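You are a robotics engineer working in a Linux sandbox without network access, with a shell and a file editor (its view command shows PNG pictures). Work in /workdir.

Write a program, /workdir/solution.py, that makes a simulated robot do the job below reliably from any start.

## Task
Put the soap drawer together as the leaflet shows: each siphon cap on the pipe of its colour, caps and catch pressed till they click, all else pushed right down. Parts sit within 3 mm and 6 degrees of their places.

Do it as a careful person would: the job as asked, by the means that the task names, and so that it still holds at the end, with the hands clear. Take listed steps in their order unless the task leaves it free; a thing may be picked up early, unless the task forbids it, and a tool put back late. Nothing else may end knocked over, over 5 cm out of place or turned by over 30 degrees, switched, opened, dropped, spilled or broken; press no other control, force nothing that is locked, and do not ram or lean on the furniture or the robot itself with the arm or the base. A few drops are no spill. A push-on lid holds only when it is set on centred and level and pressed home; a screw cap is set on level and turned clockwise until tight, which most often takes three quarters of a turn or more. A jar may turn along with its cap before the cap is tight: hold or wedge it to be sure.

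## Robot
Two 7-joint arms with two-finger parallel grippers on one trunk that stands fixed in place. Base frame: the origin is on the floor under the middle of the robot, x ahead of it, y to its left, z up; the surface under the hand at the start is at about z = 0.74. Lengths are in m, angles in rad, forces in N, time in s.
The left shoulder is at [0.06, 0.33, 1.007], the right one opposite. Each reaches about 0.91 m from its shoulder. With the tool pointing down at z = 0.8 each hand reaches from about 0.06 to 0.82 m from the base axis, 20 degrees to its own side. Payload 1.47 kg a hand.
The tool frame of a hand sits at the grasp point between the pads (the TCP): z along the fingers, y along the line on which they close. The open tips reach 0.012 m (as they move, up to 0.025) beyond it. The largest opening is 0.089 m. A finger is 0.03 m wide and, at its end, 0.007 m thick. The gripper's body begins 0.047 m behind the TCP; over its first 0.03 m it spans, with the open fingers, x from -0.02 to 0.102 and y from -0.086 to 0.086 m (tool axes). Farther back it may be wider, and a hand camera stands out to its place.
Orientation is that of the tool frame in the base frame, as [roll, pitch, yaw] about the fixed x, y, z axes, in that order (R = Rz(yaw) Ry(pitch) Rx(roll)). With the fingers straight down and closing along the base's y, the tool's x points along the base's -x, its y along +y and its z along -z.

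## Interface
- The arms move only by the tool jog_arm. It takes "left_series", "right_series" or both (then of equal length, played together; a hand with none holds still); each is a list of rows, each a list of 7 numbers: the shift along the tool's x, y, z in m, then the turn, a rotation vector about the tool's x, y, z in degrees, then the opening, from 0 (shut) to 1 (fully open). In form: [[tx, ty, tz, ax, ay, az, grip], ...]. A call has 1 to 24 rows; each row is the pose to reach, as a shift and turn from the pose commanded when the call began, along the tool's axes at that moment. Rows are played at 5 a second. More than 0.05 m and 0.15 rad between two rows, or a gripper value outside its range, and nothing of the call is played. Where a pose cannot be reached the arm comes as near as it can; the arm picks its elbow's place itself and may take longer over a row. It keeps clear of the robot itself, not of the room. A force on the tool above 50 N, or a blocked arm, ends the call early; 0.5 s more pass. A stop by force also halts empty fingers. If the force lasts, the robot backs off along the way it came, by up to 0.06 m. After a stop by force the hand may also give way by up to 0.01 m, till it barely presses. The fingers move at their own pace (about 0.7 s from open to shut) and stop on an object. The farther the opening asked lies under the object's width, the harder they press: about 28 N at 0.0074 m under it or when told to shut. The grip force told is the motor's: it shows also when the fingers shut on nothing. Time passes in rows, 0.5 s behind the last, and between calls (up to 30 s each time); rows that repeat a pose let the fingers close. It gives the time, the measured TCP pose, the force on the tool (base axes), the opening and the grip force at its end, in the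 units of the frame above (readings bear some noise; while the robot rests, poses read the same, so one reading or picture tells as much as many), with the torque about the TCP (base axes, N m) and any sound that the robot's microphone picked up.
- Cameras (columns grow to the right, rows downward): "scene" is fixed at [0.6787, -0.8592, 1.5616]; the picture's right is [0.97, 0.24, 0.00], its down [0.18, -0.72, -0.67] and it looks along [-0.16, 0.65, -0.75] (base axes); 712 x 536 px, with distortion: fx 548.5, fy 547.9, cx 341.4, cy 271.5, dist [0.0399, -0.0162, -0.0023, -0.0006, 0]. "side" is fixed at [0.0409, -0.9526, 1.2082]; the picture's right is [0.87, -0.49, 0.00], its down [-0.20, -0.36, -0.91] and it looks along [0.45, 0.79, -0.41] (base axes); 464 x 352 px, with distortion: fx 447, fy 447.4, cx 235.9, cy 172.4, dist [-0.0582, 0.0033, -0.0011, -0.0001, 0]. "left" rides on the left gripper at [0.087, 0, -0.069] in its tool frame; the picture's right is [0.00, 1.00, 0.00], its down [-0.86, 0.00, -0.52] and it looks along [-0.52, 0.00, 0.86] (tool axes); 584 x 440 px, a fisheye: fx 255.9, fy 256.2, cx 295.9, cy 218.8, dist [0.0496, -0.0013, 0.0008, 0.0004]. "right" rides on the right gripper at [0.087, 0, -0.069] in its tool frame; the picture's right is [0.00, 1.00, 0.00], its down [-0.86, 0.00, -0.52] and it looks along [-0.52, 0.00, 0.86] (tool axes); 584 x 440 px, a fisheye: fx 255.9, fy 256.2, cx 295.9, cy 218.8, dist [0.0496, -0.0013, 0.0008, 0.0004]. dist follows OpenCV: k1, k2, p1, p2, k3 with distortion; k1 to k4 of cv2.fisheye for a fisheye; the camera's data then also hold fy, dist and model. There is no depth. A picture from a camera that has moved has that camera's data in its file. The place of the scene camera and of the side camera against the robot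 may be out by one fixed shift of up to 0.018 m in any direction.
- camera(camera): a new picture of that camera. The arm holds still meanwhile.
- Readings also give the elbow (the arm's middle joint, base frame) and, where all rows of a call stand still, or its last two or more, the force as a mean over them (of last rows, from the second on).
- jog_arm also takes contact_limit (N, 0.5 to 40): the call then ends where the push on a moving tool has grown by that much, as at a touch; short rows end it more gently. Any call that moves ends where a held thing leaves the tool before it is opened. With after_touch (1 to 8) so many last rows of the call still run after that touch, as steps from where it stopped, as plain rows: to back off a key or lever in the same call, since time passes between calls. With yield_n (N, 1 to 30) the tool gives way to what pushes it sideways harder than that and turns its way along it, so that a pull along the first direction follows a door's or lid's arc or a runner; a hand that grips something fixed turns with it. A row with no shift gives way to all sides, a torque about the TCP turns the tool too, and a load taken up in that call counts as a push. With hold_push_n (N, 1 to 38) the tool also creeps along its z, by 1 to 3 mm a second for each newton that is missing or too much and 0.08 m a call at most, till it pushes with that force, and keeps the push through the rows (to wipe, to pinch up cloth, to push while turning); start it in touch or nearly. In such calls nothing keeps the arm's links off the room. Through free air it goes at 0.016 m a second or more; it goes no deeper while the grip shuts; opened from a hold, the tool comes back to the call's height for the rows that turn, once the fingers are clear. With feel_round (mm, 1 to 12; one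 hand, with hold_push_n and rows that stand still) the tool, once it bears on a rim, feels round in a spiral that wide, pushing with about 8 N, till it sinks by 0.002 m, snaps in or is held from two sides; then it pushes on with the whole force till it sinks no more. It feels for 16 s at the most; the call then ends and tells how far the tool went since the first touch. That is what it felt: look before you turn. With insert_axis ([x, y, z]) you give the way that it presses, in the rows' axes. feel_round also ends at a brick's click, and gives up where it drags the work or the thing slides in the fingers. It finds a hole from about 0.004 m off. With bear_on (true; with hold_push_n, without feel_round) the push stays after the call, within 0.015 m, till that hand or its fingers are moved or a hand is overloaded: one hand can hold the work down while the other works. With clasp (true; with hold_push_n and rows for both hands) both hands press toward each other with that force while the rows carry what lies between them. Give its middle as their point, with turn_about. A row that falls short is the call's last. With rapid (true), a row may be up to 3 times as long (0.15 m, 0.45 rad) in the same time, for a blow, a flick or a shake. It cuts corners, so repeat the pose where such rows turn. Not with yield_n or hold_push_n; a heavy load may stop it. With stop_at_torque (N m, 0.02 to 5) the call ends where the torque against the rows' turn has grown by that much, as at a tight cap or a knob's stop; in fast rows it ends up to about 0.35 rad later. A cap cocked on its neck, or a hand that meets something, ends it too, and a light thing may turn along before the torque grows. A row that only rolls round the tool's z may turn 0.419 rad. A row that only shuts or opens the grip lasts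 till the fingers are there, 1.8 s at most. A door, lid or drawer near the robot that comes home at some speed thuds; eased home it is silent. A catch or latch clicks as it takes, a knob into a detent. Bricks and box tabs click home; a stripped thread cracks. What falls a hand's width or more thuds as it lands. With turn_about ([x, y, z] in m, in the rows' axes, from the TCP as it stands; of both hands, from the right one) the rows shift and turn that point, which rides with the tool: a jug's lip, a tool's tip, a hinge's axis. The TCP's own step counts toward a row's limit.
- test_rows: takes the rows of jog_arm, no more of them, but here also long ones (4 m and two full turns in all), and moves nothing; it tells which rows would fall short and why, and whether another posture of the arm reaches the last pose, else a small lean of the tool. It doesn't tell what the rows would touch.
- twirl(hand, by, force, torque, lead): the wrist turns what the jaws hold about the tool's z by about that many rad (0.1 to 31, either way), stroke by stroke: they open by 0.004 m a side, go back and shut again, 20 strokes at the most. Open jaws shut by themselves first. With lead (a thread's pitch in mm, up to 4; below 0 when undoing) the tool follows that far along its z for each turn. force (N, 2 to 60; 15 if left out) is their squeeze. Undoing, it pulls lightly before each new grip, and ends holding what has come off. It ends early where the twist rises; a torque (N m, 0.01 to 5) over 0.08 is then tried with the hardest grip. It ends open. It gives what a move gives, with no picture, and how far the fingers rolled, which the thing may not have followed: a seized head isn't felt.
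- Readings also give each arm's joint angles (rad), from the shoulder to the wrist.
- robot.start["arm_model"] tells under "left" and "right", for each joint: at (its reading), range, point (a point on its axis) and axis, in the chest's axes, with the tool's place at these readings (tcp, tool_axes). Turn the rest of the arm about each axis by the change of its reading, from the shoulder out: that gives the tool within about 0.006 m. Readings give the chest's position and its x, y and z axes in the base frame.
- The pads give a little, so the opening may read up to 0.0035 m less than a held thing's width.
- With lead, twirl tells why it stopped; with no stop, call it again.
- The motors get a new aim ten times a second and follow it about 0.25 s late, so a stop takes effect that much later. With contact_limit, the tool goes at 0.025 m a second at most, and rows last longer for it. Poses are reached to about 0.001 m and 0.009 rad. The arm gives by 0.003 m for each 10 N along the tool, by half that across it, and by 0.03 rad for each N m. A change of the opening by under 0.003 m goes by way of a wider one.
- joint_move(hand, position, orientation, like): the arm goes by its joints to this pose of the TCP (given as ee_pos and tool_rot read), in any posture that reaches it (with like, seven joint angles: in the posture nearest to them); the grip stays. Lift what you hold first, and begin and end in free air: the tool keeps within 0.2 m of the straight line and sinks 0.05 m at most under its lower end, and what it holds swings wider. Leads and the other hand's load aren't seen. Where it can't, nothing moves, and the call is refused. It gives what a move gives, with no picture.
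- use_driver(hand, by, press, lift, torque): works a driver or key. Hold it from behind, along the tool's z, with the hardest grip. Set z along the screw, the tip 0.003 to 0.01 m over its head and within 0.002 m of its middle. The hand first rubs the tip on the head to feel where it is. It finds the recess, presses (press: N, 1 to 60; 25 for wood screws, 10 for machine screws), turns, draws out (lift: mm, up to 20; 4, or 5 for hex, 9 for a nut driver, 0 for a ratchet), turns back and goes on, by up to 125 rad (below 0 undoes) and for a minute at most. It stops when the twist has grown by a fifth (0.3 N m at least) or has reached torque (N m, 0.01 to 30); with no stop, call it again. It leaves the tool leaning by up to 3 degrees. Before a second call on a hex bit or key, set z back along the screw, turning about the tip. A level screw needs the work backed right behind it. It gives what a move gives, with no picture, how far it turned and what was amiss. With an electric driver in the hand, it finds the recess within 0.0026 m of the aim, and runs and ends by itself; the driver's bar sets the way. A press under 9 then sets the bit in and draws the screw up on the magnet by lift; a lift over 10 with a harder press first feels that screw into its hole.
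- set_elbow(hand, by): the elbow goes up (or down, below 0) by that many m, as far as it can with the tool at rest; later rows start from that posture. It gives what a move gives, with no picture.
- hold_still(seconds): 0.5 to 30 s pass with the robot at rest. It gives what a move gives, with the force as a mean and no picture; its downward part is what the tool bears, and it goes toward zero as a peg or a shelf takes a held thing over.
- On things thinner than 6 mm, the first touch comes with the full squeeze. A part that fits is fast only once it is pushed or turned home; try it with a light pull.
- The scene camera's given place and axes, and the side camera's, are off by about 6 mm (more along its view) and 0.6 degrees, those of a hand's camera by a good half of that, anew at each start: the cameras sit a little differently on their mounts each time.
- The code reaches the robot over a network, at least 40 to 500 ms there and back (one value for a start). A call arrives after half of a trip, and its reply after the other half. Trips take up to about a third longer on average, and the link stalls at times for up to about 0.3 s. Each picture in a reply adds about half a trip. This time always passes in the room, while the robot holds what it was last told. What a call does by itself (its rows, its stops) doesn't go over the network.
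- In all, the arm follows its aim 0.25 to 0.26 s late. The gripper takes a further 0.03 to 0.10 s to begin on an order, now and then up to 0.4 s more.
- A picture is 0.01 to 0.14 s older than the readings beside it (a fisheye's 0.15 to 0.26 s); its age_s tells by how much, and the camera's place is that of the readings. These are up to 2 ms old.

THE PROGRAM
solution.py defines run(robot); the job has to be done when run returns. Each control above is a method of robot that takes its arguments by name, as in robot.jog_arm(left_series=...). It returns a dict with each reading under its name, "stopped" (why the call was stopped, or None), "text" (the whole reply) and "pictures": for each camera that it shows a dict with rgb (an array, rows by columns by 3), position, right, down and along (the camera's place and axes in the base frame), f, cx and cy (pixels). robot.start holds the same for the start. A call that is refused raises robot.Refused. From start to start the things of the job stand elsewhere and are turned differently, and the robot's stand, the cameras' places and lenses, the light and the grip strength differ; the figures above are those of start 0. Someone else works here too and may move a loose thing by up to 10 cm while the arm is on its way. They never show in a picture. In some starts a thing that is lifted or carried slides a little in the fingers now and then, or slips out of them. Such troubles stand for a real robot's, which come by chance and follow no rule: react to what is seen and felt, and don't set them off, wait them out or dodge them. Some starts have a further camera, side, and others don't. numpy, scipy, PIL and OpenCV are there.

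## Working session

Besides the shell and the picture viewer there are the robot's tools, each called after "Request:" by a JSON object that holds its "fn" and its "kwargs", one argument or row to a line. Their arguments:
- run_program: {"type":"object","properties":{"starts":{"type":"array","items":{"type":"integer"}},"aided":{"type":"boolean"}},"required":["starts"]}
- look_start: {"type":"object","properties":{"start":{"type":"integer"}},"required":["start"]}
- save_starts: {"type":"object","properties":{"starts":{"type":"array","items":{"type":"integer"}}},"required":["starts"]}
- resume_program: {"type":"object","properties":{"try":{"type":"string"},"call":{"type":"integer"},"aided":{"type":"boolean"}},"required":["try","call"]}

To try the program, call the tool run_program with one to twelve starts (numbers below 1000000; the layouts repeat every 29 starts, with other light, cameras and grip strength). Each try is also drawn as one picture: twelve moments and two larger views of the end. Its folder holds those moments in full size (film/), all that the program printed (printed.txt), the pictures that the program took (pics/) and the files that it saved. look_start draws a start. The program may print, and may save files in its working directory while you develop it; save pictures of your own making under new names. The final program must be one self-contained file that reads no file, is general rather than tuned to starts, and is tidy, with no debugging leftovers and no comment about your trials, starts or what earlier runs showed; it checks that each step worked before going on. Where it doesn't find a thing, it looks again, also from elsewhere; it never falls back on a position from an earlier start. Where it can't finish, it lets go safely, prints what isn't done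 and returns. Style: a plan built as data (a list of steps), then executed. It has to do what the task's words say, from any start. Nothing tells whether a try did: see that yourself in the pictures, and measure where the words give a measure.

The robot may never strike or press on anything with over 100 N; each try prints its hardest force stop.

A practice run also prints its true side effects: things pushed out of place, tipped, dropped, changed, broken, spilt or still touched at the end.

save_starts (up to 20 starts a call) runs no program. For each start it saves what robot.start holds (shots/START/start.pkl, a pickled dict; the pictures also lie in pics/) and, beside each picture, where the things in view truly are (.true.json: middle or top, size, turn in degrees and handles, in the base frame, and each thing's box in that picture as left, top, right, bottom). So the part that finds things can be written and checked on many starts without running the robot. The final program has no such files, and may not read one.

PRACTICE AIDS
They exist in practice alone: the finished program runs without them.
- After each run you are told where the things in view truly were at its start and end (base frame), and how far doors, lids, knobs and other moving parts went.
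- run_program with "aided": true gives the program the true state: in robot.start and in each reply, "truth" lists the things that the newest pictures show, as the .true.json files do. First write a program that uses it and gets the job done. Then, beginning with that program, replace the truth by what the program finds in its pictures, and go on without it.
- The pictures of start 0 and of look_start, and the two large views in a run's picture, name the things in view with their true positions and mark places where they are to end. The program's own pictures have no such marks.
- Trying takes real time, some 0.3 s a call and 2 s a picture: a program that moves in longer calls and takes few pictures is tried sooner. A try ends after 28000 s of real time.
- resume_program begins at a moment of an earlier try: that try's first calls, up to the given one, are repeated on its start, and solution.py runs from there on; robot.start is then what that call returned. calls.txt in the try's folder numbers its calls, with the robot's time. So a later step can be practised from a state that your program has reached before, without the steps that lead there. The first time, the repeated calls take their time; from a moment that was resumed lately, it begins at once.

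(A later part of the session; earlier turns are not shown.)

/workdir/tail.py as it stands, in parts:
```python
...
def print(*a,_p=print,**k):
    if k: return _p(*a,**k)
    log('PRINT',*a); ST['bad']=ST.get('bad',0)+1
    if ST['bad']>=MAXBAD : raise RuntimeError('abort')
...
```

Request:
{"fn": "run_program", "kwargs": {
  "starts": [290,291,292,293,294,295,296,297,298,299,300,301]
}}

```text
start 290: the program ran to its end; ended at 886 s after 508 calls; force stops 0; side effects: none; picture: runs/026_start290/film.png
truly, at the start (base frame, m): soap drawer shell middle [0.521, -0.061, 0.766], turned -93.0 degrees; long grey divider middle [0.733, -0.011, 0.748], turned 106.0 degrees; short orange divider middle [0.49, 0.17, 0.772], turned -90.0 degrees; green liquid gate middle [0.57, 0.17, 0.77], turned -90.0 degrees; purple gel cup middle [0.628, -0.33, 0.758], turned -33.0 degrees; black powder sieve middle [0.753, -0.379, 0.76], turned 128.0 degrees; teal softener cover middle [0.491, -0.367, 0.754], turned -104.0 degrees; white front panel middle [0.456, -0.552, 0.774], turned 74.0 degrees; blue siphon cap middle [0.448, -0.196, 0.756], turned 66.0 degrees; yellow siphon cap middle [0.556, -0.209, 0.756], turned 147.0 degrees; red release catch middle [0.738, 0.138, 0.754], turned 62.0 degrees; grey draining rack middle [0.575, 0.135, 0.752], turned -90.0 degrees
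truly, at the end (base frame, m): soap drawer shell middle [0.52, -0.06, 0.766], turned -93.0 degrees; long grey divider middle [0.512, -0.065, 0.768], turned -92.0 degrees; short orange divider middle [0.51, -0.1, 0.768], turned -93.0 degrees; green liquid gate middle [0.559, -0.026, 0.766], turned -92.0 degrees; purple gel cup middle [0.473, -0.022, 0.762], turned 87.0 degrees; black powder sieve middle [0.586, -0.026, 0.764], turned -93.0 degrees; teal softener cover middle [0.46, -0.098, 0.794], turned -93.0 degrees; white front panel middle [0.402, -0.055, 0.775], turned -93.0 degrees; blue siphon cap middle [0.482, -0.099, 0.768], turned 33.0 degrees; yellow siphon cap middle [0.57, -0.103, 0.768], turned 110.0 degrees; red release catch middle [0.623, -0.105, 0.779], turned 87.0 degrees
The drawer is put together.

start 291: the program ran to its end; ended at 900 s after 567 calls; force stops 0; side effects: none; picture: runs/026_start291/film.png
truly, at the start (base frame, m): soap drawer shell middle [0.515, 0.066, 0.766], turned -99.0 degrees; long grey divider middle [0.617, 0.317, 0.752], turned -175.0 degrees; short orange divider middle [0.385, 0.32, 0.772], turned -83.0 degrees; green liquid gate middle [0.464, 0.33, 0.77], turned -83.0 degrees; purple gel cup middle [0.638, -0.173, 0.758], turned -57.0 degrees; black powder sieve middle [0.514, -0.24, 0.76], turned -168.0 degrees; teal softener cover middle [0.69, -0.353, 0.754], turned -99.0 degrees; white front panel middle [0.398, -0.232, 0.774], turned -99.0 degrees; blue siphon cap middle [0.413, -0.108, 0.756], turned 41.0 degrees; yellow siphon cap middle [0.537, -0.104, 0.756], turned -133.0 degrees; red release catch middle [0.679, 0.067, 0.754], turned 145.0 degrees; grey draining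 rack middle [0.473, 0.296, 0.752], turned -83.0 degrees
truly, at the end (base frame, m): soap drawer shell middle [0.514, 0.071, 0.766], turned -99.0 degrees; long grey divider middle [0.505, 0.067, 0.768], turned -99.0 degrees; short orange divider middle [0.499, 0.032, 0.768], turned 81.0 degrees; green liquid gate middle [0.556, 0.1, 0.766], turned 81.0 degrees; purple gel cup middle [0.472, 0.113, 0.762], turned -99.0 degrees; black powder sieve middle [0.583, 0.096, 0.764], turned -99.0 degrees; teal softener cover middle [0.45, 0.04, 0.794], turned -99.0 degrees; white front panel middle [0.397, 0.09, 0.775], turned -99.0 degrees; blue siphon cap middle [0.472, 0.036, 0.768], turned 11.0 degrees; yellow siphon cap middle [0.559, 0.022, 0.768], turned 5.0 degrees; red release catch middle [0.611, 0.014, 0.779], turned -99.0 degrees; grey draining rack middle [0.473, 0.296, 0.752], turned -83.0 degrees
The drawer is put together.

start 292: the program ran to its end; ended at 1216 s after 620 calls; force stops 0; side effects: none; picture: runs/026_start292/film.png
truly, at the start (base frame, m): soap drawer shell middle [0.659, 0.026, 0.766], turned 98.0 degrees; long grey divider middle [0.871, 0.325, 0.747], turned 91.0 degrees; short orange divider middle [0.565, 0.292, 0.772], turned -94.0 degrees; green liquid gate middle [0.645, 0.287, 0.77], turned -94.0 degrees; purple gel cup middle [0.515, -0.132, 0.758], turned 129.0 degrees; black powder sieve middle [0.764, -0.139, 0.76], turned -137.0 degrees; teal softener cover middle [0.658, -0.361, 0.754], turned -100.0 degrees; white front panel middle [0.576, -0.227, 0.774], turned 178.0 degrees; blue siphon cap middle [0.59, -0.137, 0.756], turned -2.0 degrees; yellow siphon cap middle [0.681, -0.154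, 0.756], turned 0.0 degrees; red release catch middle [0.719, 0.245, 0.762], turned 54.0 degrees; grey draining rack middle [0.648, 0.252, 0.752], turned -94.0 degrees
truly, at the end (base frame, m): soap drawer shell middle [0.606, 0.008, 0.766], turned 99.0 degrees; long grey divider middle [0.613, 0.014, 0.768], turned 99.0 degrees; short orange divider middle [0.608, 0.049, 0.768], turned -81.0 degrees; green liquid gate middle [0.574, -0.034, 0.766], turned -81.0 degrees; purple gel cup middle [0.659, -0.02, 0.762], turned 99.0 degrees; black powder sieve middle [0.548, -0.037, 0.764], turned 99.0 degrees; teal softener cover middle [0.657, 0.057, 0.794], turned 98.0 degrees; white front panel middle [0.723, 0.026, 0.775], turned 99.0 degrees; blue siphon cap middle [0.635, 0.054, 0.768], turned -78.0 degrees; yellow siphon cap middle [0.549, 0.04, 0.768], turned 33.0 degrees; red release catch middle [0.496, 0.032, 0.779], turned 99.0 degrees; grey draining rack middle [0.647, 0.252, 0.752], turned -94.0 degrees
The drawer is put together.

start 293: the program ran to its end; ended at 1327 s after 653 calls; force stops 0; side effects: none; picture: runs/026_start293/film.png
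truly, at the start (base frame, m): soap drawer shell middle [0.683, -0.05, 0.766], turned -90.0 degrees; long grey divider middle [0.6, 0.131, 0.758], turned 12.0 degrees; short orange divider middle [0.603, 0.224, 0.772], turned -77.0 degrees; green liquid gate middle [0.681, 0.242, 0.77], turned -77.0 degrees; purple gel cup middle [0.513, -0.022, 0.758], turned 79.0 degrees; black powder sieve middle [0.841, -0.12, 0.76], turned -76.0 degrees; teal softener cover middle [0.664, -0.399, 0.754], turned 73.0 degrees; white front panel middle [0.576, -0.274, 0.774], turned -6.0 degrees; blue siphon cap middle [0.52, -0.181, 0.756], turned -60.0 degrees; yellow siphon cap middle [0.738, -0.245, 0.756], turned -44.0 degrees; red release catch middle [0.83, 0.01, 0.754], turned -26.0 degrees; grey draining rack middle [0.694, 0.209, 0.752], turned -77.0 degrees
truly, at the end (base frame, m): soap drawer shell middle [0.61, 0.005, 0.766], turned -90.0 degrees; long grey divider middle [0.603, 0.0, 0.768], turned -90.0 degrees; short orange divider middle [0.603, -0.035, 0.768], turned 90.0 degrees; green liquid gate middle [0.648, 0.041, 0.766], turned 90.0 degrees; purple gel cup middle [0.562, 0.041, 0.762], turned 90.0 degrees; black powder sieve middle [0.676, 0.041, 0.764], turned -90.0 degrees; teal softener cover middle [0.552, -0.035, 0.794], turned -90.0 degrees; white front panel middle [0.492, 0.004, 0.775], turned -90.0 degrees; blue siphon cap middle [0.574, -0.036, 0.768], turned 135.0 degrees; yellow siphon cap middle [0.662, -0.036, 0.768], turned 70.0 degrees; red release catch middle [0.716, -0.035, 0.779], turned -90.0 degrees
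long grey divider: the fingers did not get hold of the long grey divider
The drawer is put together.

start 294: the program ran to its end; ended at 1007 s after 528 calls; force stops 0; side effects: none; picture: runs/026_start294/film.png
truly, at the start (base frame, m): soap drawer shell middle [0.599, -0.065, 0.766], turned -95.0 degrees; long grey divider middle [0.423, 0.196, 0.75], turned -175.0 degrees; short orange divider middle [0.487, 0.254, 0.772], turned -91.0 degrees; green liquid gate middle [0.567, 0.252, 0.77], turned -91.0 degrees; purple gel cup middle [0.72, -0.208, 0.758], turned 83.0 degrees; black powder sieve middle [0.601, -0.233, 0.76], turned 54.0 degrees; teal softener cover middle [0.555, -0.401, 0.754], turned 162.0 degrees; white front panel middle [0.437, -0.416, 0.774], turned 104.0 degrees; blue siphon cap middle [0.452, -0.054, 0.756], turned -177.0 degrees; yellow siphon cap middle [0.485, -0.278, 0.756], turned 133.0 degrees; red release catch middle [0.615, 0.23, 0.762], turned -48.0 degrees; grey draining rack middle [0.571, 0.217, 0.752], turned -91.0 degrees
truly, at the end (base frame, m): soap drawer shell middle [0.599, -0.066, 0.766], turned -94.0 degrees; long grey divider middle [0.59, -0.07, 0.768], turned -94.0 degrees; short orange divider middle [0.588, -0.106, 0.768], turned 85.0 degrees; green liquid gate middle [0.639, -0.033, 0.766], turned -95.0 degrees; purple gel cup middle [0.553, -0.026, 0.762], turned -95.0 degrees; black powder sieve middle [0.667, -0.036, 0.764], turned 85.0 degrees; teal softener cover middle [0.537, -0.101, 0.794], turned -94.0 degrees; white front panel middle [0.481, -0.057, 0.775], turned -94.0 degrees; blue siphon cap middle [0.56, -0.104, 0.768], turned 136.0 degrees; yellow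 siphon cap middle [0.647, -0.111, 0.768], turned 105.0 degrees; red release catch middle [0.701, -0.115, 0.779], turned -95.0 degrees; grey draining rack middle [0.572, 0.217, 0.752], turned -91.0 degrees
The drawer is put together.

start 295: the program ran to its end; ended at 1054 s after 541 calls; force stops 0; side effects: none; picture: runs/026_start295/film.png
truly, at the start (base frame, m): soap drawer shell middle [0.525, -0.007, 0.766], turned -93.0 degrees; long grey divider middle [0.687, 0.14, 0.747], turned -82.0 degrees; short orange divider middle [0.397, 0.242, 0.772], turned -69.0 degrees; green liquid gate middle [0.471, 0.27, 0.77], turned -69.0 degrees; purple gel cup middle [0.822, -0.264, 0.758], turned 86.0 degrees; black powder sieve middle [0.643, -0.235, 0.76], turned -168.0 degrees; teal softener cover middle [0.449, -0.323, 0.754], turned 111.0 degrees; white front panel middle [0.581, -0.161, 0.774], turned 7.0 degrees; blue siphon cap middle [0.392, -0.134, 0.756], turned 66.0 degrees; yellow siphon cap middle [0.554, -0.227, 0.756], turned -13.0 degrees; red release catch middle [0.71, 0.314, 0.754], turned 3.0 degrees; grey draining rack middle [0.489, 0.24, 0.752], turned -69.0 degrees
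truly, at the end (base frame, m): soap drawer shell middle [0.524, -0.01, 0.766], turned -92.0 degrees; long grey divider middle [0.516, -0.015, 0.768], turned -92.0 degrees; short orange divider middle [0.514, -0.051, 0.768], turned 88.0 degrees; green liquid gate middle [0.563, 0.024, 0.766], turned -92.0 degrees; purple gel cup middle [0.477, 0.027, 0.762], turned 88.0 degrees; black powder sieve middle [0.59, 0.022, 0.764], turned -92.0 degrees; teal softener cover middle [0.464, -0.05, 0.794], turned -92.0 degrees; white front panel middle [0.406, -0.007, 0.775], turned -92.0 degrees; blue siphon cap middle [0.487, -0.05, 0.768], turned 134.0 degrees; yellow siphon cap middle [0.575, -0.053, 0.768], turned -20.0 degrees; red release catch middle [0.628, -0.055, 0.779], turned 88.0 degrees; grey draining rack middle [0.489, 0.24, 0.752], turned -69.0 degrees
The drawer is put together.

start 296: the program ran to its end; ended at 890 s after 518 calls; force stops 0; side effects: none; picture: runs/026_start296/film.png
truly, at the start (base frame, m): soap drawer shell middle [0.54, 0.046, 0.766], turned -89.0 degrees; long grey divider middle [0.684, 0.295, 0.747], turned 83.0 degrees; short orange divider middle [0.4, 0.34, 0.772], turned -101.0 degrees; green liquid gate middle [0.479, 0.325, 0.77], turned -101.0 degrees; purple gel cup middle [0.521, -0.187, 0.758], turned -11.0 degrees; black powder sieve middle [0.64, -0.246, 0.76], turned -36.0 degrees; teal softener cover middle [0.484, -0.296, 0.754], turned 0.0 degrees; white front panel middle [0.329, -0.054, 0.774], turned -93.0 degrees; blue siphon cap middle [0.488, -0.079, 0.756], turned 7.0 degrees; yellow siphon cap middle [0.381, -0.074, 0.756], turned 166.0 degrees; red release catch middle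 [0.528, 0.238, 0.762], turned -168.0 degrees; grey draining rack middle [0.477, 0.289, 0.752], turned -101.0 degrees
truly, at the end (base frame, m): soap drawer shell middle [0.54, 0.047, 0.766], turned -88.0 degrees; long grey divider middle [0.532, 0.042, 0.768], turned -88.0 degrees; short orange divider middle [0.533, 0.006, 0.768], turned 92.0 degrees; green liquid gate middle [0.576, 0.085, 0.766], turned -88.0 degrees; purple gel cup middle [0.49, 0.082, 0.762], turned 92.0 degrees; black powder sieve middle [0.604, 0.086, 0.764], turned 92.0 degrees; teal softener cover middle [0.483, 0.004, 0.794], turned -88.0 degrees; white front panel middle [0.422, 0.044, 0.775], turned -88.0 degrees; blue siphon cap middle [0.505, 0.005, 0.768], turned 105.0 degrees; yellow siphon cap middle [0.593, 0.008, 0.768], turned -133.0 degrees; red release catch middle [0.647, 0.01, 0.779], turned 92.0 degrees; grey draining rack middle [0.477, 0.289, 0.752], turned -101.0 degrees
The drawer is put together.

start 297: the program ran to its end; ended at 1242 s after 658 calls; force stops 0; side effects: none; picture: runs/026_start297/film.png
truly, at the start (base frame, m): soap drawer shell middle [0.579, -0.066, 0.766], turned -90.0 degrees; long grey divider middle [0.645, 0.214, 0.754], turned -155.0 degrees; short orange divider middle [0.498, 0.218, 0.772], turned -68.0 degrees; green liquid gate middle [0.567, 0.261, 0.77], turned -68.0 degrees; purple gel cup middle [0.719, -0.313, 0.758], turned -74.0 degrees; black powder sieve middle [0.739, -0.072, 0.76], turned -77.0 degrees; teal softener cover middle [0.545, -0.35, 0.754], turned 99.0 degrees; white front panel middle [0.41, -0.39, 0.774], turned -101.0 degrees; blue siphon cap middle [0.406, -0.135,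 0.756], turned -172.0 degrees; yellow siphon cap middle [0.547, -0.221, 0.756], turned -88.0 degrees; red release catch middle [0.702, 0.13, 0.754], turned -72.0 degrees; grey draining rack middle [0.59, 0.216, 0.752], turned -68.0 degrees
truly, at the end (base frame, m): soap drawer shell middle [0.5, -0.005, 0.766], turned -90.0 degrees; long grey divider middle [0.492, -0.01, 0.768], turned -90.0 degrees; short orange divider middle [0.492, -0.046, 0.768], turned -90.0 degrees; green liquid gate middle [0.537, 0.031, 0.766], turned -90.0 degrees; purple gel cup middle [0.451, 0.031, 0.762], turned 90.0 degrees; black powder sieve middle [0.565, 0.031, 0.764], turned -89.0 degrees; teal softener cover middle [0.442, -0.045, 0.794], turned -90.0 degrees; white front panel middle [0.382, -0.005, 0.775], turned -90.0 degrees; blue siphon cap middle [0.464, -0.046, 0.768], turned 168.0 degrees; yellow siphon cap middle [0.552, -0.045, 0.768], turned 134.0 degrees; red release catch middle [0.605, -0.045, 0.779], turned -90.0 degrees; grey draining rack middle [0.591, 0.217, 0.752], turned -68.0 degrees
purple cup: the purple cup is no longer where it was seen
The drawer is put together.

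start 298: the program ran to its end; ended at 946 s after 535 calls; force stops 0; side effects: none; picture: runs/026_start298/film.png
truly, at the start (base frame, m): soap drawer shell middle [0.583, 0.0, 0.766], turned -90.0 degrees; long grey divider middle [0.41, 0.271, 0.747], turned -78.0 degrees; short orange divider middle [0.512, 0.246, 0.772], turned -95.0 degrees; green liquid gate middle [0.592, 0.24, 0.77], turned -95.0 degrees; purple gel cup middle [0.598, -0.204, 0.758], turned 29.0 degrees; black powder sieve middle [0.787, -0.359, 0.76], turned -19.0 degrees; teal softener cover middle [0.534, -0.356, 0.754], turned 3.0 degrees; white front panel middle [0.396, -0.261, 0.774], turned -86.0 degrees; blue siphon cap middle [0.431, -0.105, 0.756], turned -100.0 degrees; yellow siphon cap middle [0.452, -0.166, 0.756], turned -38.0 degrees; red release catch middle [0.742, 0.047, 0.754], turned -144.0 degrees; grey draining rack middle [0.594, 0.205, 0.752], turned -95.0 degrees
truly, at the end (base frame, m): soap drawer shell middle [0.582, 0.001, 0.766], turned -90.0 degrees; long grey divider middle [0.573, -0.005, 0.768], turned -90.0 degrees; short orange divider middle [0.574, -0.04, 0.768], turned 91.0 degrees; green liquid gate middle [0.619, 0.036, 0.766], turned 90.0 degrees; purple gel cup middle [0.533, 0.036, 0.762], turned 90.0 degrees; black powder sieve middle [0.647, 0.036, 0.764], turned 90.0 degrees; teal softener cover middle [0.523, -0.041, 0.794], turned -90.0 degrees; white front panel middle [0.464, 0.0, 0.775], turned -90.0 degrees; blue siphon cap middle [0.546, -0.041, 0.768], turned -126.0 degrees; yellow siphon cap middle [0.634, -0.04, 0.768], turned -83.0 degrees; red release catch middle [0.688, -0.04, 0.779],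 turned -90.0 degrees; grey draining rack middle [0.594, 0.205, 0.752], turned -95.0 degrees
The drawer is put together.

start 299: the program ran to its end; ended at 912 s after 559 calls; force stops 0; side effects: none; picture: runs/026_start299/film.png
truly, at the start (base frame, m): soap drawer shell middle [0.567, 0.082, 0.766], turned -173.0 degrees; long grey divider middle [0.781, 0.42, 0.752], turned -94.0 degrees; short orange divider middle [0.615, 0.345, 0.772], turned -87.0 degrees; green liquid gate middle [0.695, 0.349, 0.77], turned -87.0 degrees; purple gel cup middle [0.736, -0.042, 0.758], turned -72.0 degrees; black powder sieve middle [0.627, -0.203, 0.76], turned 116.0 degrees; teal softener cover middle [0.609, -0.33, 0.754], turned -24.0 degrees; white front panel middle [0.51, -0.275, 0.774], turned -93.0 degrees; blue siphon cap middle [0.477, -0.085, 0.756], turned -55.0 degrees; yellow siphon cap middle [0.687, -0.13, 0.756], turned 8.0 degrees; red release catch middle [0.696, 0.145, 0.754], turned 165.0 degrees
truly, at the end (base frame, m): soap drawer shell middle [0.536, 0.044, 0.766], turned -171.0 degrees; long grey divider middle [0.529, 0.052, 0.768], turned -171.0 degrees; short orange divider middle [0.494, 0.046, 0.768], turned -170.0 degrees; green liquid gate middle [0.577, 0.013, 0.766], turned 9.0 degrees; purple gel cup middle [0.563, 0.097, 0.762], turned 9.0 degrees; black powder sieve middle [0.583, -0.015, 0.764], turned -171.0 degrees; teal softener cover middle [0.486, 0.095, 0.794], turned -170.0 degrees; white front panel middle [0.516, 0.161, 0.775], turned -171.0 degrees; blue siphon cap middle [0.489, 0.073, 0.768], turned 110.0 degrees; yellow siphon cap middle [0.504, -0.014, 0.768], turned 24.0 degrees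; red release catch middle [0.513, -0.067, 0.779], turned 9.0 degrees; grey draining rack middle [0.7, 0.315, 0.752], turned -87.0 degrees
yellow cap: the yellow cap is no longer where it was seen
The drawer is put together.

start 300: the program ran to its end; ended at 946 s after 536 calls; force stops 0; side effects: none; picture: runs/026_start300/film.png
truly, at the start (base frame, m): soap drawer shell middle [0.608, -0.056, 0.766], turned 173.0 degrees; long grey divider middle [0.692, 0.259, 0.747], turned -71.0 degrees; short orange divider middle [0.397, 0.285, 0.772], turned -98.0 degrees; green liquid gate middle [0.477, 0.274, 0.77], turned -98.0 degrees; purple gel cup middle [0.62, -0.256, 0.758], turned -33.0 degrees; black powder sieve middle [0.601, -0.378, 0.76], turned -110.0 degrees; teal softener cover middle [0.405, -0.196, 0.754], turned 44.0 degrees; white front panel middle [0.459, -0.438, 0.774], turned -110.0 degrees; blue siphon cap middle [0.348, -0.08, 0.756], turned 131.0 degrees; yellow siphon cap middle [0.457, 0.025, 0.756], turned -32.0 degrees; red release catch middle [0.462, 0.2, 0.762], turned 22.0 degrees; grey draining rack middle [0.477, 0.239, 0.752], turned -98.0 degrees
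truly, at the end (base frame, m): soap drawer shell middle [0.613, -0.056, 0.766], turned 174.0 degrees; long grey divider middle [0.609, -0.047, 0.768], turned 174.0 degrees; short orange divider middle [0.574, -0.043, 0.768], turned 175.0 degrees; green liquid gate middle [0.646, -0.096, 0.766], turned -6.0 degrees; purple gel cup middle [0.653, -0.012, 0.762], turned -5.0 degrees; black powder sieve middle [0.643, -0.124, 0.764], turned -5.0 degrees; teal softener cover middle [0.578, 0.007, 0.794], turned 174.0 degrees; white front panel middle [0.624, 0.062, 0.775], turned 174.0 degrees; blue siphon cap middle [0.576, -0.016, 0.768], turned -40.0 degrees; yellow siphon cap middle [0.568, -0.104, 0.768], turned -3.0 degrees; red release catch middle [0.562, -0.157, 0.779], turned 175.0 degrees; grey draining rack middle [0.477, 0.239, 0.752], turned -98.0 degrees
The drawer is put together.

start 301: the program ran to its end; ended at 991 s after 584 calls; force stops 0; side effects: none; picture: runs/026_start301/film.png
truly, at the start (base frame, m): soap drawer shell middle [0.64, -0.061, 0.766], turned 90.0 degrees; long grey divider middle [0.528, 0.098, 0.753], turned 76.0 degrees; short orange divider middle [0.584, 0.22, 0.772], turned -108.0 degrees; green liquid gate middle [0.66, 0.195, 0.77], turned -108.0 degrees; purple gel cup middle [0.872, -0.344, 0.758], turned 47.0 degrees; black powder sieve middle [0.702, -0.3, 0.76], turned -112.0 degrees; teal softener cover middle [0.652, -0.422, 0.754], turned 47.0 degrees; white front panel middle [0.515, -0.286, 0.774], turned -68.0 degrees; blue siphon cap middle [0.492, -0.088, 0.756], turned -29.0 degrees; yellow siphon cap middle [0.7, -0.183, 0.756], turned -69.0 degrees; red release catch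 middle [0.729, 0.088, 0.762], turned -54.0 degrees; grey draining rack middle [0.654, 0.16, 0.752], turned -108.0 degrees
truly, at the end (base frame, m): soap drawer shell middle [0.596, -0.073, 0.766], turned 90.0 degrees; long grey divider middle [0.605, -0.068, 0.768], turned 90.0 degrees; short orange divider middle [0.605, -0.032, 0.768], turned 90.0 degrees; green liquid gate middle [0.558, -0.108, 0.766], turned -91.0 degrees; purple gel cup middle [0.644, -0.109, 0.762], turned -91.0 degrees; black powder sieve middle [0.53, -0.107, 0.764], turned -91.0 degrees; teal softener cover middle [0.655, -0.033, 0.794], turned 90.0 degrees; white front panel middle [0.714, -0.074, 0.775], turned 90.0 degrees; blue siphon cap middle [0.633, -0.032, 0.768], turned -178.0 degrees; yellow siphon cap middle [0.545, -0.031, 0.768], turned 25.0 degrees; red release catch middle [0.491, -0.031, 0.779], turned 90.0 degrees
The drawer is put together.
```

```bash
cd /workdir && cmp solution.py clean_v1.txt && cat > ends.txt <<'EOF'
290 520 -60 766 -93|512 -65 768 -92|510 -100 768 -93|559 -26 766 -92|473 -22 762 87|586 -26 764 -93|460 -98 794 -93|402 -55 775 -93|482 -99 768 0|570 -103 768 0|623 -105 779 87
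291 514 71 766 -99|505 67 768 -99|499 32 768 81|556 100 766 81|472 113 762 -99|583 96 764 -99|450 40 794 -99|397 90 775 -99|472 36 768 0|559 22 768 0|611 14 779 -99
292 606 8 766 99|613 14 768 99|608 49 768 -81|574 -34 766 -81|659 -20 762 99|548 -37 764 99|657 57 794 98|723 26 775 99|635 54 768 0|549 40 768 0|496 32 779 99
293 610 5 766 -90|603 0 768 -90|603 -35 768 90|648 41 766 90|562 41 762 90|676 41 764 -90|552 -35 794 -90|492 4 775 -90|574 -36 768 0|662 -36 768 0|716 -35 779 -90
294 599 -66 766 -94|590 -70 768 -94|588 -106 768 85|639 -33 766 -95|553 -26 762 -95|667 -36 764 85|537 -101 794 -94|481 -57 775 -94|560 -104 768 0|647 -111 768 0|701 -115 779 -95
295 524 -10 766 -92|516 -15 768 -92|514 -51 768 88|563 24 766 -92|477 27 762 88|590 22 764 -92|464 -50 794 -92|406 -7 775 -92|487 -50 768 0|575 -53 768 0|628 -55 779 88
296 540 47 766 -88|532 42 768 -88|533 6 768 92|576 85 766 -88|490 82 762 92|604 86 764 92|483 4 794 -88|422 44 775 -88|505 5 768 0|593 8 768 0|647 10 779 92
297 500 -5 766 -90|492 -10 768 -90|492 -46 768 -90|537 31 766 -90|451 31 762 90|565 31 764 -89|442 -45 794 -90|382 -5 775 -90|464 -46 768 0|552 -45 768 0|605 -45 779 -90
298 582 1 766 -90|573 -5 768 -90|574 -40 768 91|619 36 766 90|533 36 762 90|647 36 764 90|523 -41 794 -90|464 0 775 -90|546 -41 768 0|634 -40 768 0|688 -40 779 -90
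299 536 44 766 -171|529 52 768 -171|494 46 768 -170|577 13 766 9|563 97 762 9|583 -15 764 -171|486 95 794 -170|516 161 775 -171|489 73 768 0|504 -14 768 0|513 -67 779 9
300 613 -56 766 174|609 -47 768 174|574 -43 768 175|646 -96 766 -6|653 -12 762 -5|643 -124 764 -5|578 7 794 174|624 62 775 174|576 -16 768 0|568 -104 768 0|562 -157 779 175
301 596 -73 766 90|605 -68 768 90|605 -32 768 90|558 -108 766 -91|644 -109 762 -91|530 -107 764 -91|655 -33 794 90|714 -74 775 90|633 -32 768 0|545 -31 768 0|491 -31 779 90
EOF
cat > ends.py <<'EOF'
import numpy as np,sys
N='divider orange green cup sieve cover panel blue yellow catch'.split()
G=np.array([(5,0,768),(40.75,0,768),(-35.75,45.3,766),(-36,-40,762),(-35.75,73.2,764),(40.75,-51,794),(0,-110,775),(41,-28,768),(41,60,768),(41,113.6,779)])
sym=[360,180,180,180,180,360,360,0,0,180]; E=[]
for l in open('ends.txt'):
    s,r=l.split(' ',1); a=np.array([list(map(float,p.split())) for p in r.split('|')])
    def local(t):
        c,n=np.cos(np.radians(t)),np.sin(np.radians(t)); d=a[1:,:2]-a[0,:2]
        return np.c_[d[:,0]*c+d[:,1]*n,-d[:,0]*n+d[:,1]*c+8,a[1:,2]]-G
    e=min((local(a[0,3]+k) for k in np.linspace(-.5,.5,11)),key=lambda e:(e[[6,7,8,9]]**2).sum()); E.append(e)
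    ang=[abs((x-a[0,3]+m/2)%m-m/2) if m else 0 for x,m in zip(a[1:,3],sym)]; d=np.linalg.norm(e,axis=1)
    print(s,'worst %.1f mm (%s), height %.0f mm, turn %.0f deg'%(d.max(),N[d.argmax()],abs(e[:,2]).max(),max(ang)),'OK' if d.max()<3 and max(ang)<6 else 'FAIL')
E=np.array(E)
for n,m,s in zip(N,E.mean(0),E.std(0)): print(n,m.round(1),s.round(1))
EOF
python ends.py; for d in runs/026_*; do echo $d $(cat $d/printed.txt | tr '\n' ';'); done
```

```text
290 worst 1.3 mm (sieve), height 0 mm, turn 1 deg OK
291 worst 1.3 mm (cup), height 0 mm, turn 0 deg OK
292 worst 1.1 mm (green), height 0 mm, turn 1 deg OK
293 worst 1.4 mm (cover), height 0 mm, turn 0 deg OK
294 worst 1.0 mm (cup), height 0 mm, turn 1 deg OK
295 worst 1.7 mm (sieve), height 0 mm, turn 0 deg OK
296 worst 1.2 mm (sieve), height 0 mm, turn 0 deg OK
297 worst 1.3 mm (cover), height 0 mm, turn 1 deg OK
298 worst 1.4 mm (divider), height 0 mm, turn 1 deg OK
299 worst 1.2 mm (divider), height 0 mm, turn 1 deg OK
300 worst 1.4 mm (orange), height 0 mm, turn 1 deg OK
301 worst 1.3 mm (sieve), height 0 mm, turn 1 deg OK
divider [ 0.1 -0.3  0. ] [0.4 0.6 0. ]
orange [-0.  -0.4  0. ] [0.4 0.5 0. ]
green [-0.   0.1  0. ] [0.6 0.5 0. ]
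cup [ 0.2 -0.3  0. ] [0.5 0.5 0. ]
sieve [ 0.1 -0.1  0. ] [0.9 0.6 0. ]
cover [-0.1  0.4  0. ] [0.7 0.4 0. ]
panel [ 0.1 -0.2  0. ] [0.4 0.2 0. ]
blue [ 0.1 -0.1  0. ] [0.4 0.3 0. ]
yellow [-0.1 -0.2  0. ] [0.5 0.3 0. ]
catch [-0.1 -0.3  0. ] [0.4 0.4 0. ]
runs/026_start290 The drawer is put together.;
runs/026_start291 The drawer is put together.;
runs/026_start292 The drawer is put together.;
runs/026_start293 long grey divider: the fingers did not get hold of the long grey divider;The drawer is put together.;
runs/026_start294 The drawer is put together.;
runs/026_start295 The drawer is put together.;
runs/026_start296 The drawer is put together.;
runs/026_start297 purple cup: the purple cup is no longer where it was seen;The drawer is put together.;
runs/026_start298 The drawer is put together.;
runs/026_start299 yellow cap: the yellow cap is no longer where it was seen;The drawer is put together.;
runs/026_start300 The drawer is put together.;
runs/026_start301 The drawer is put together.;
```

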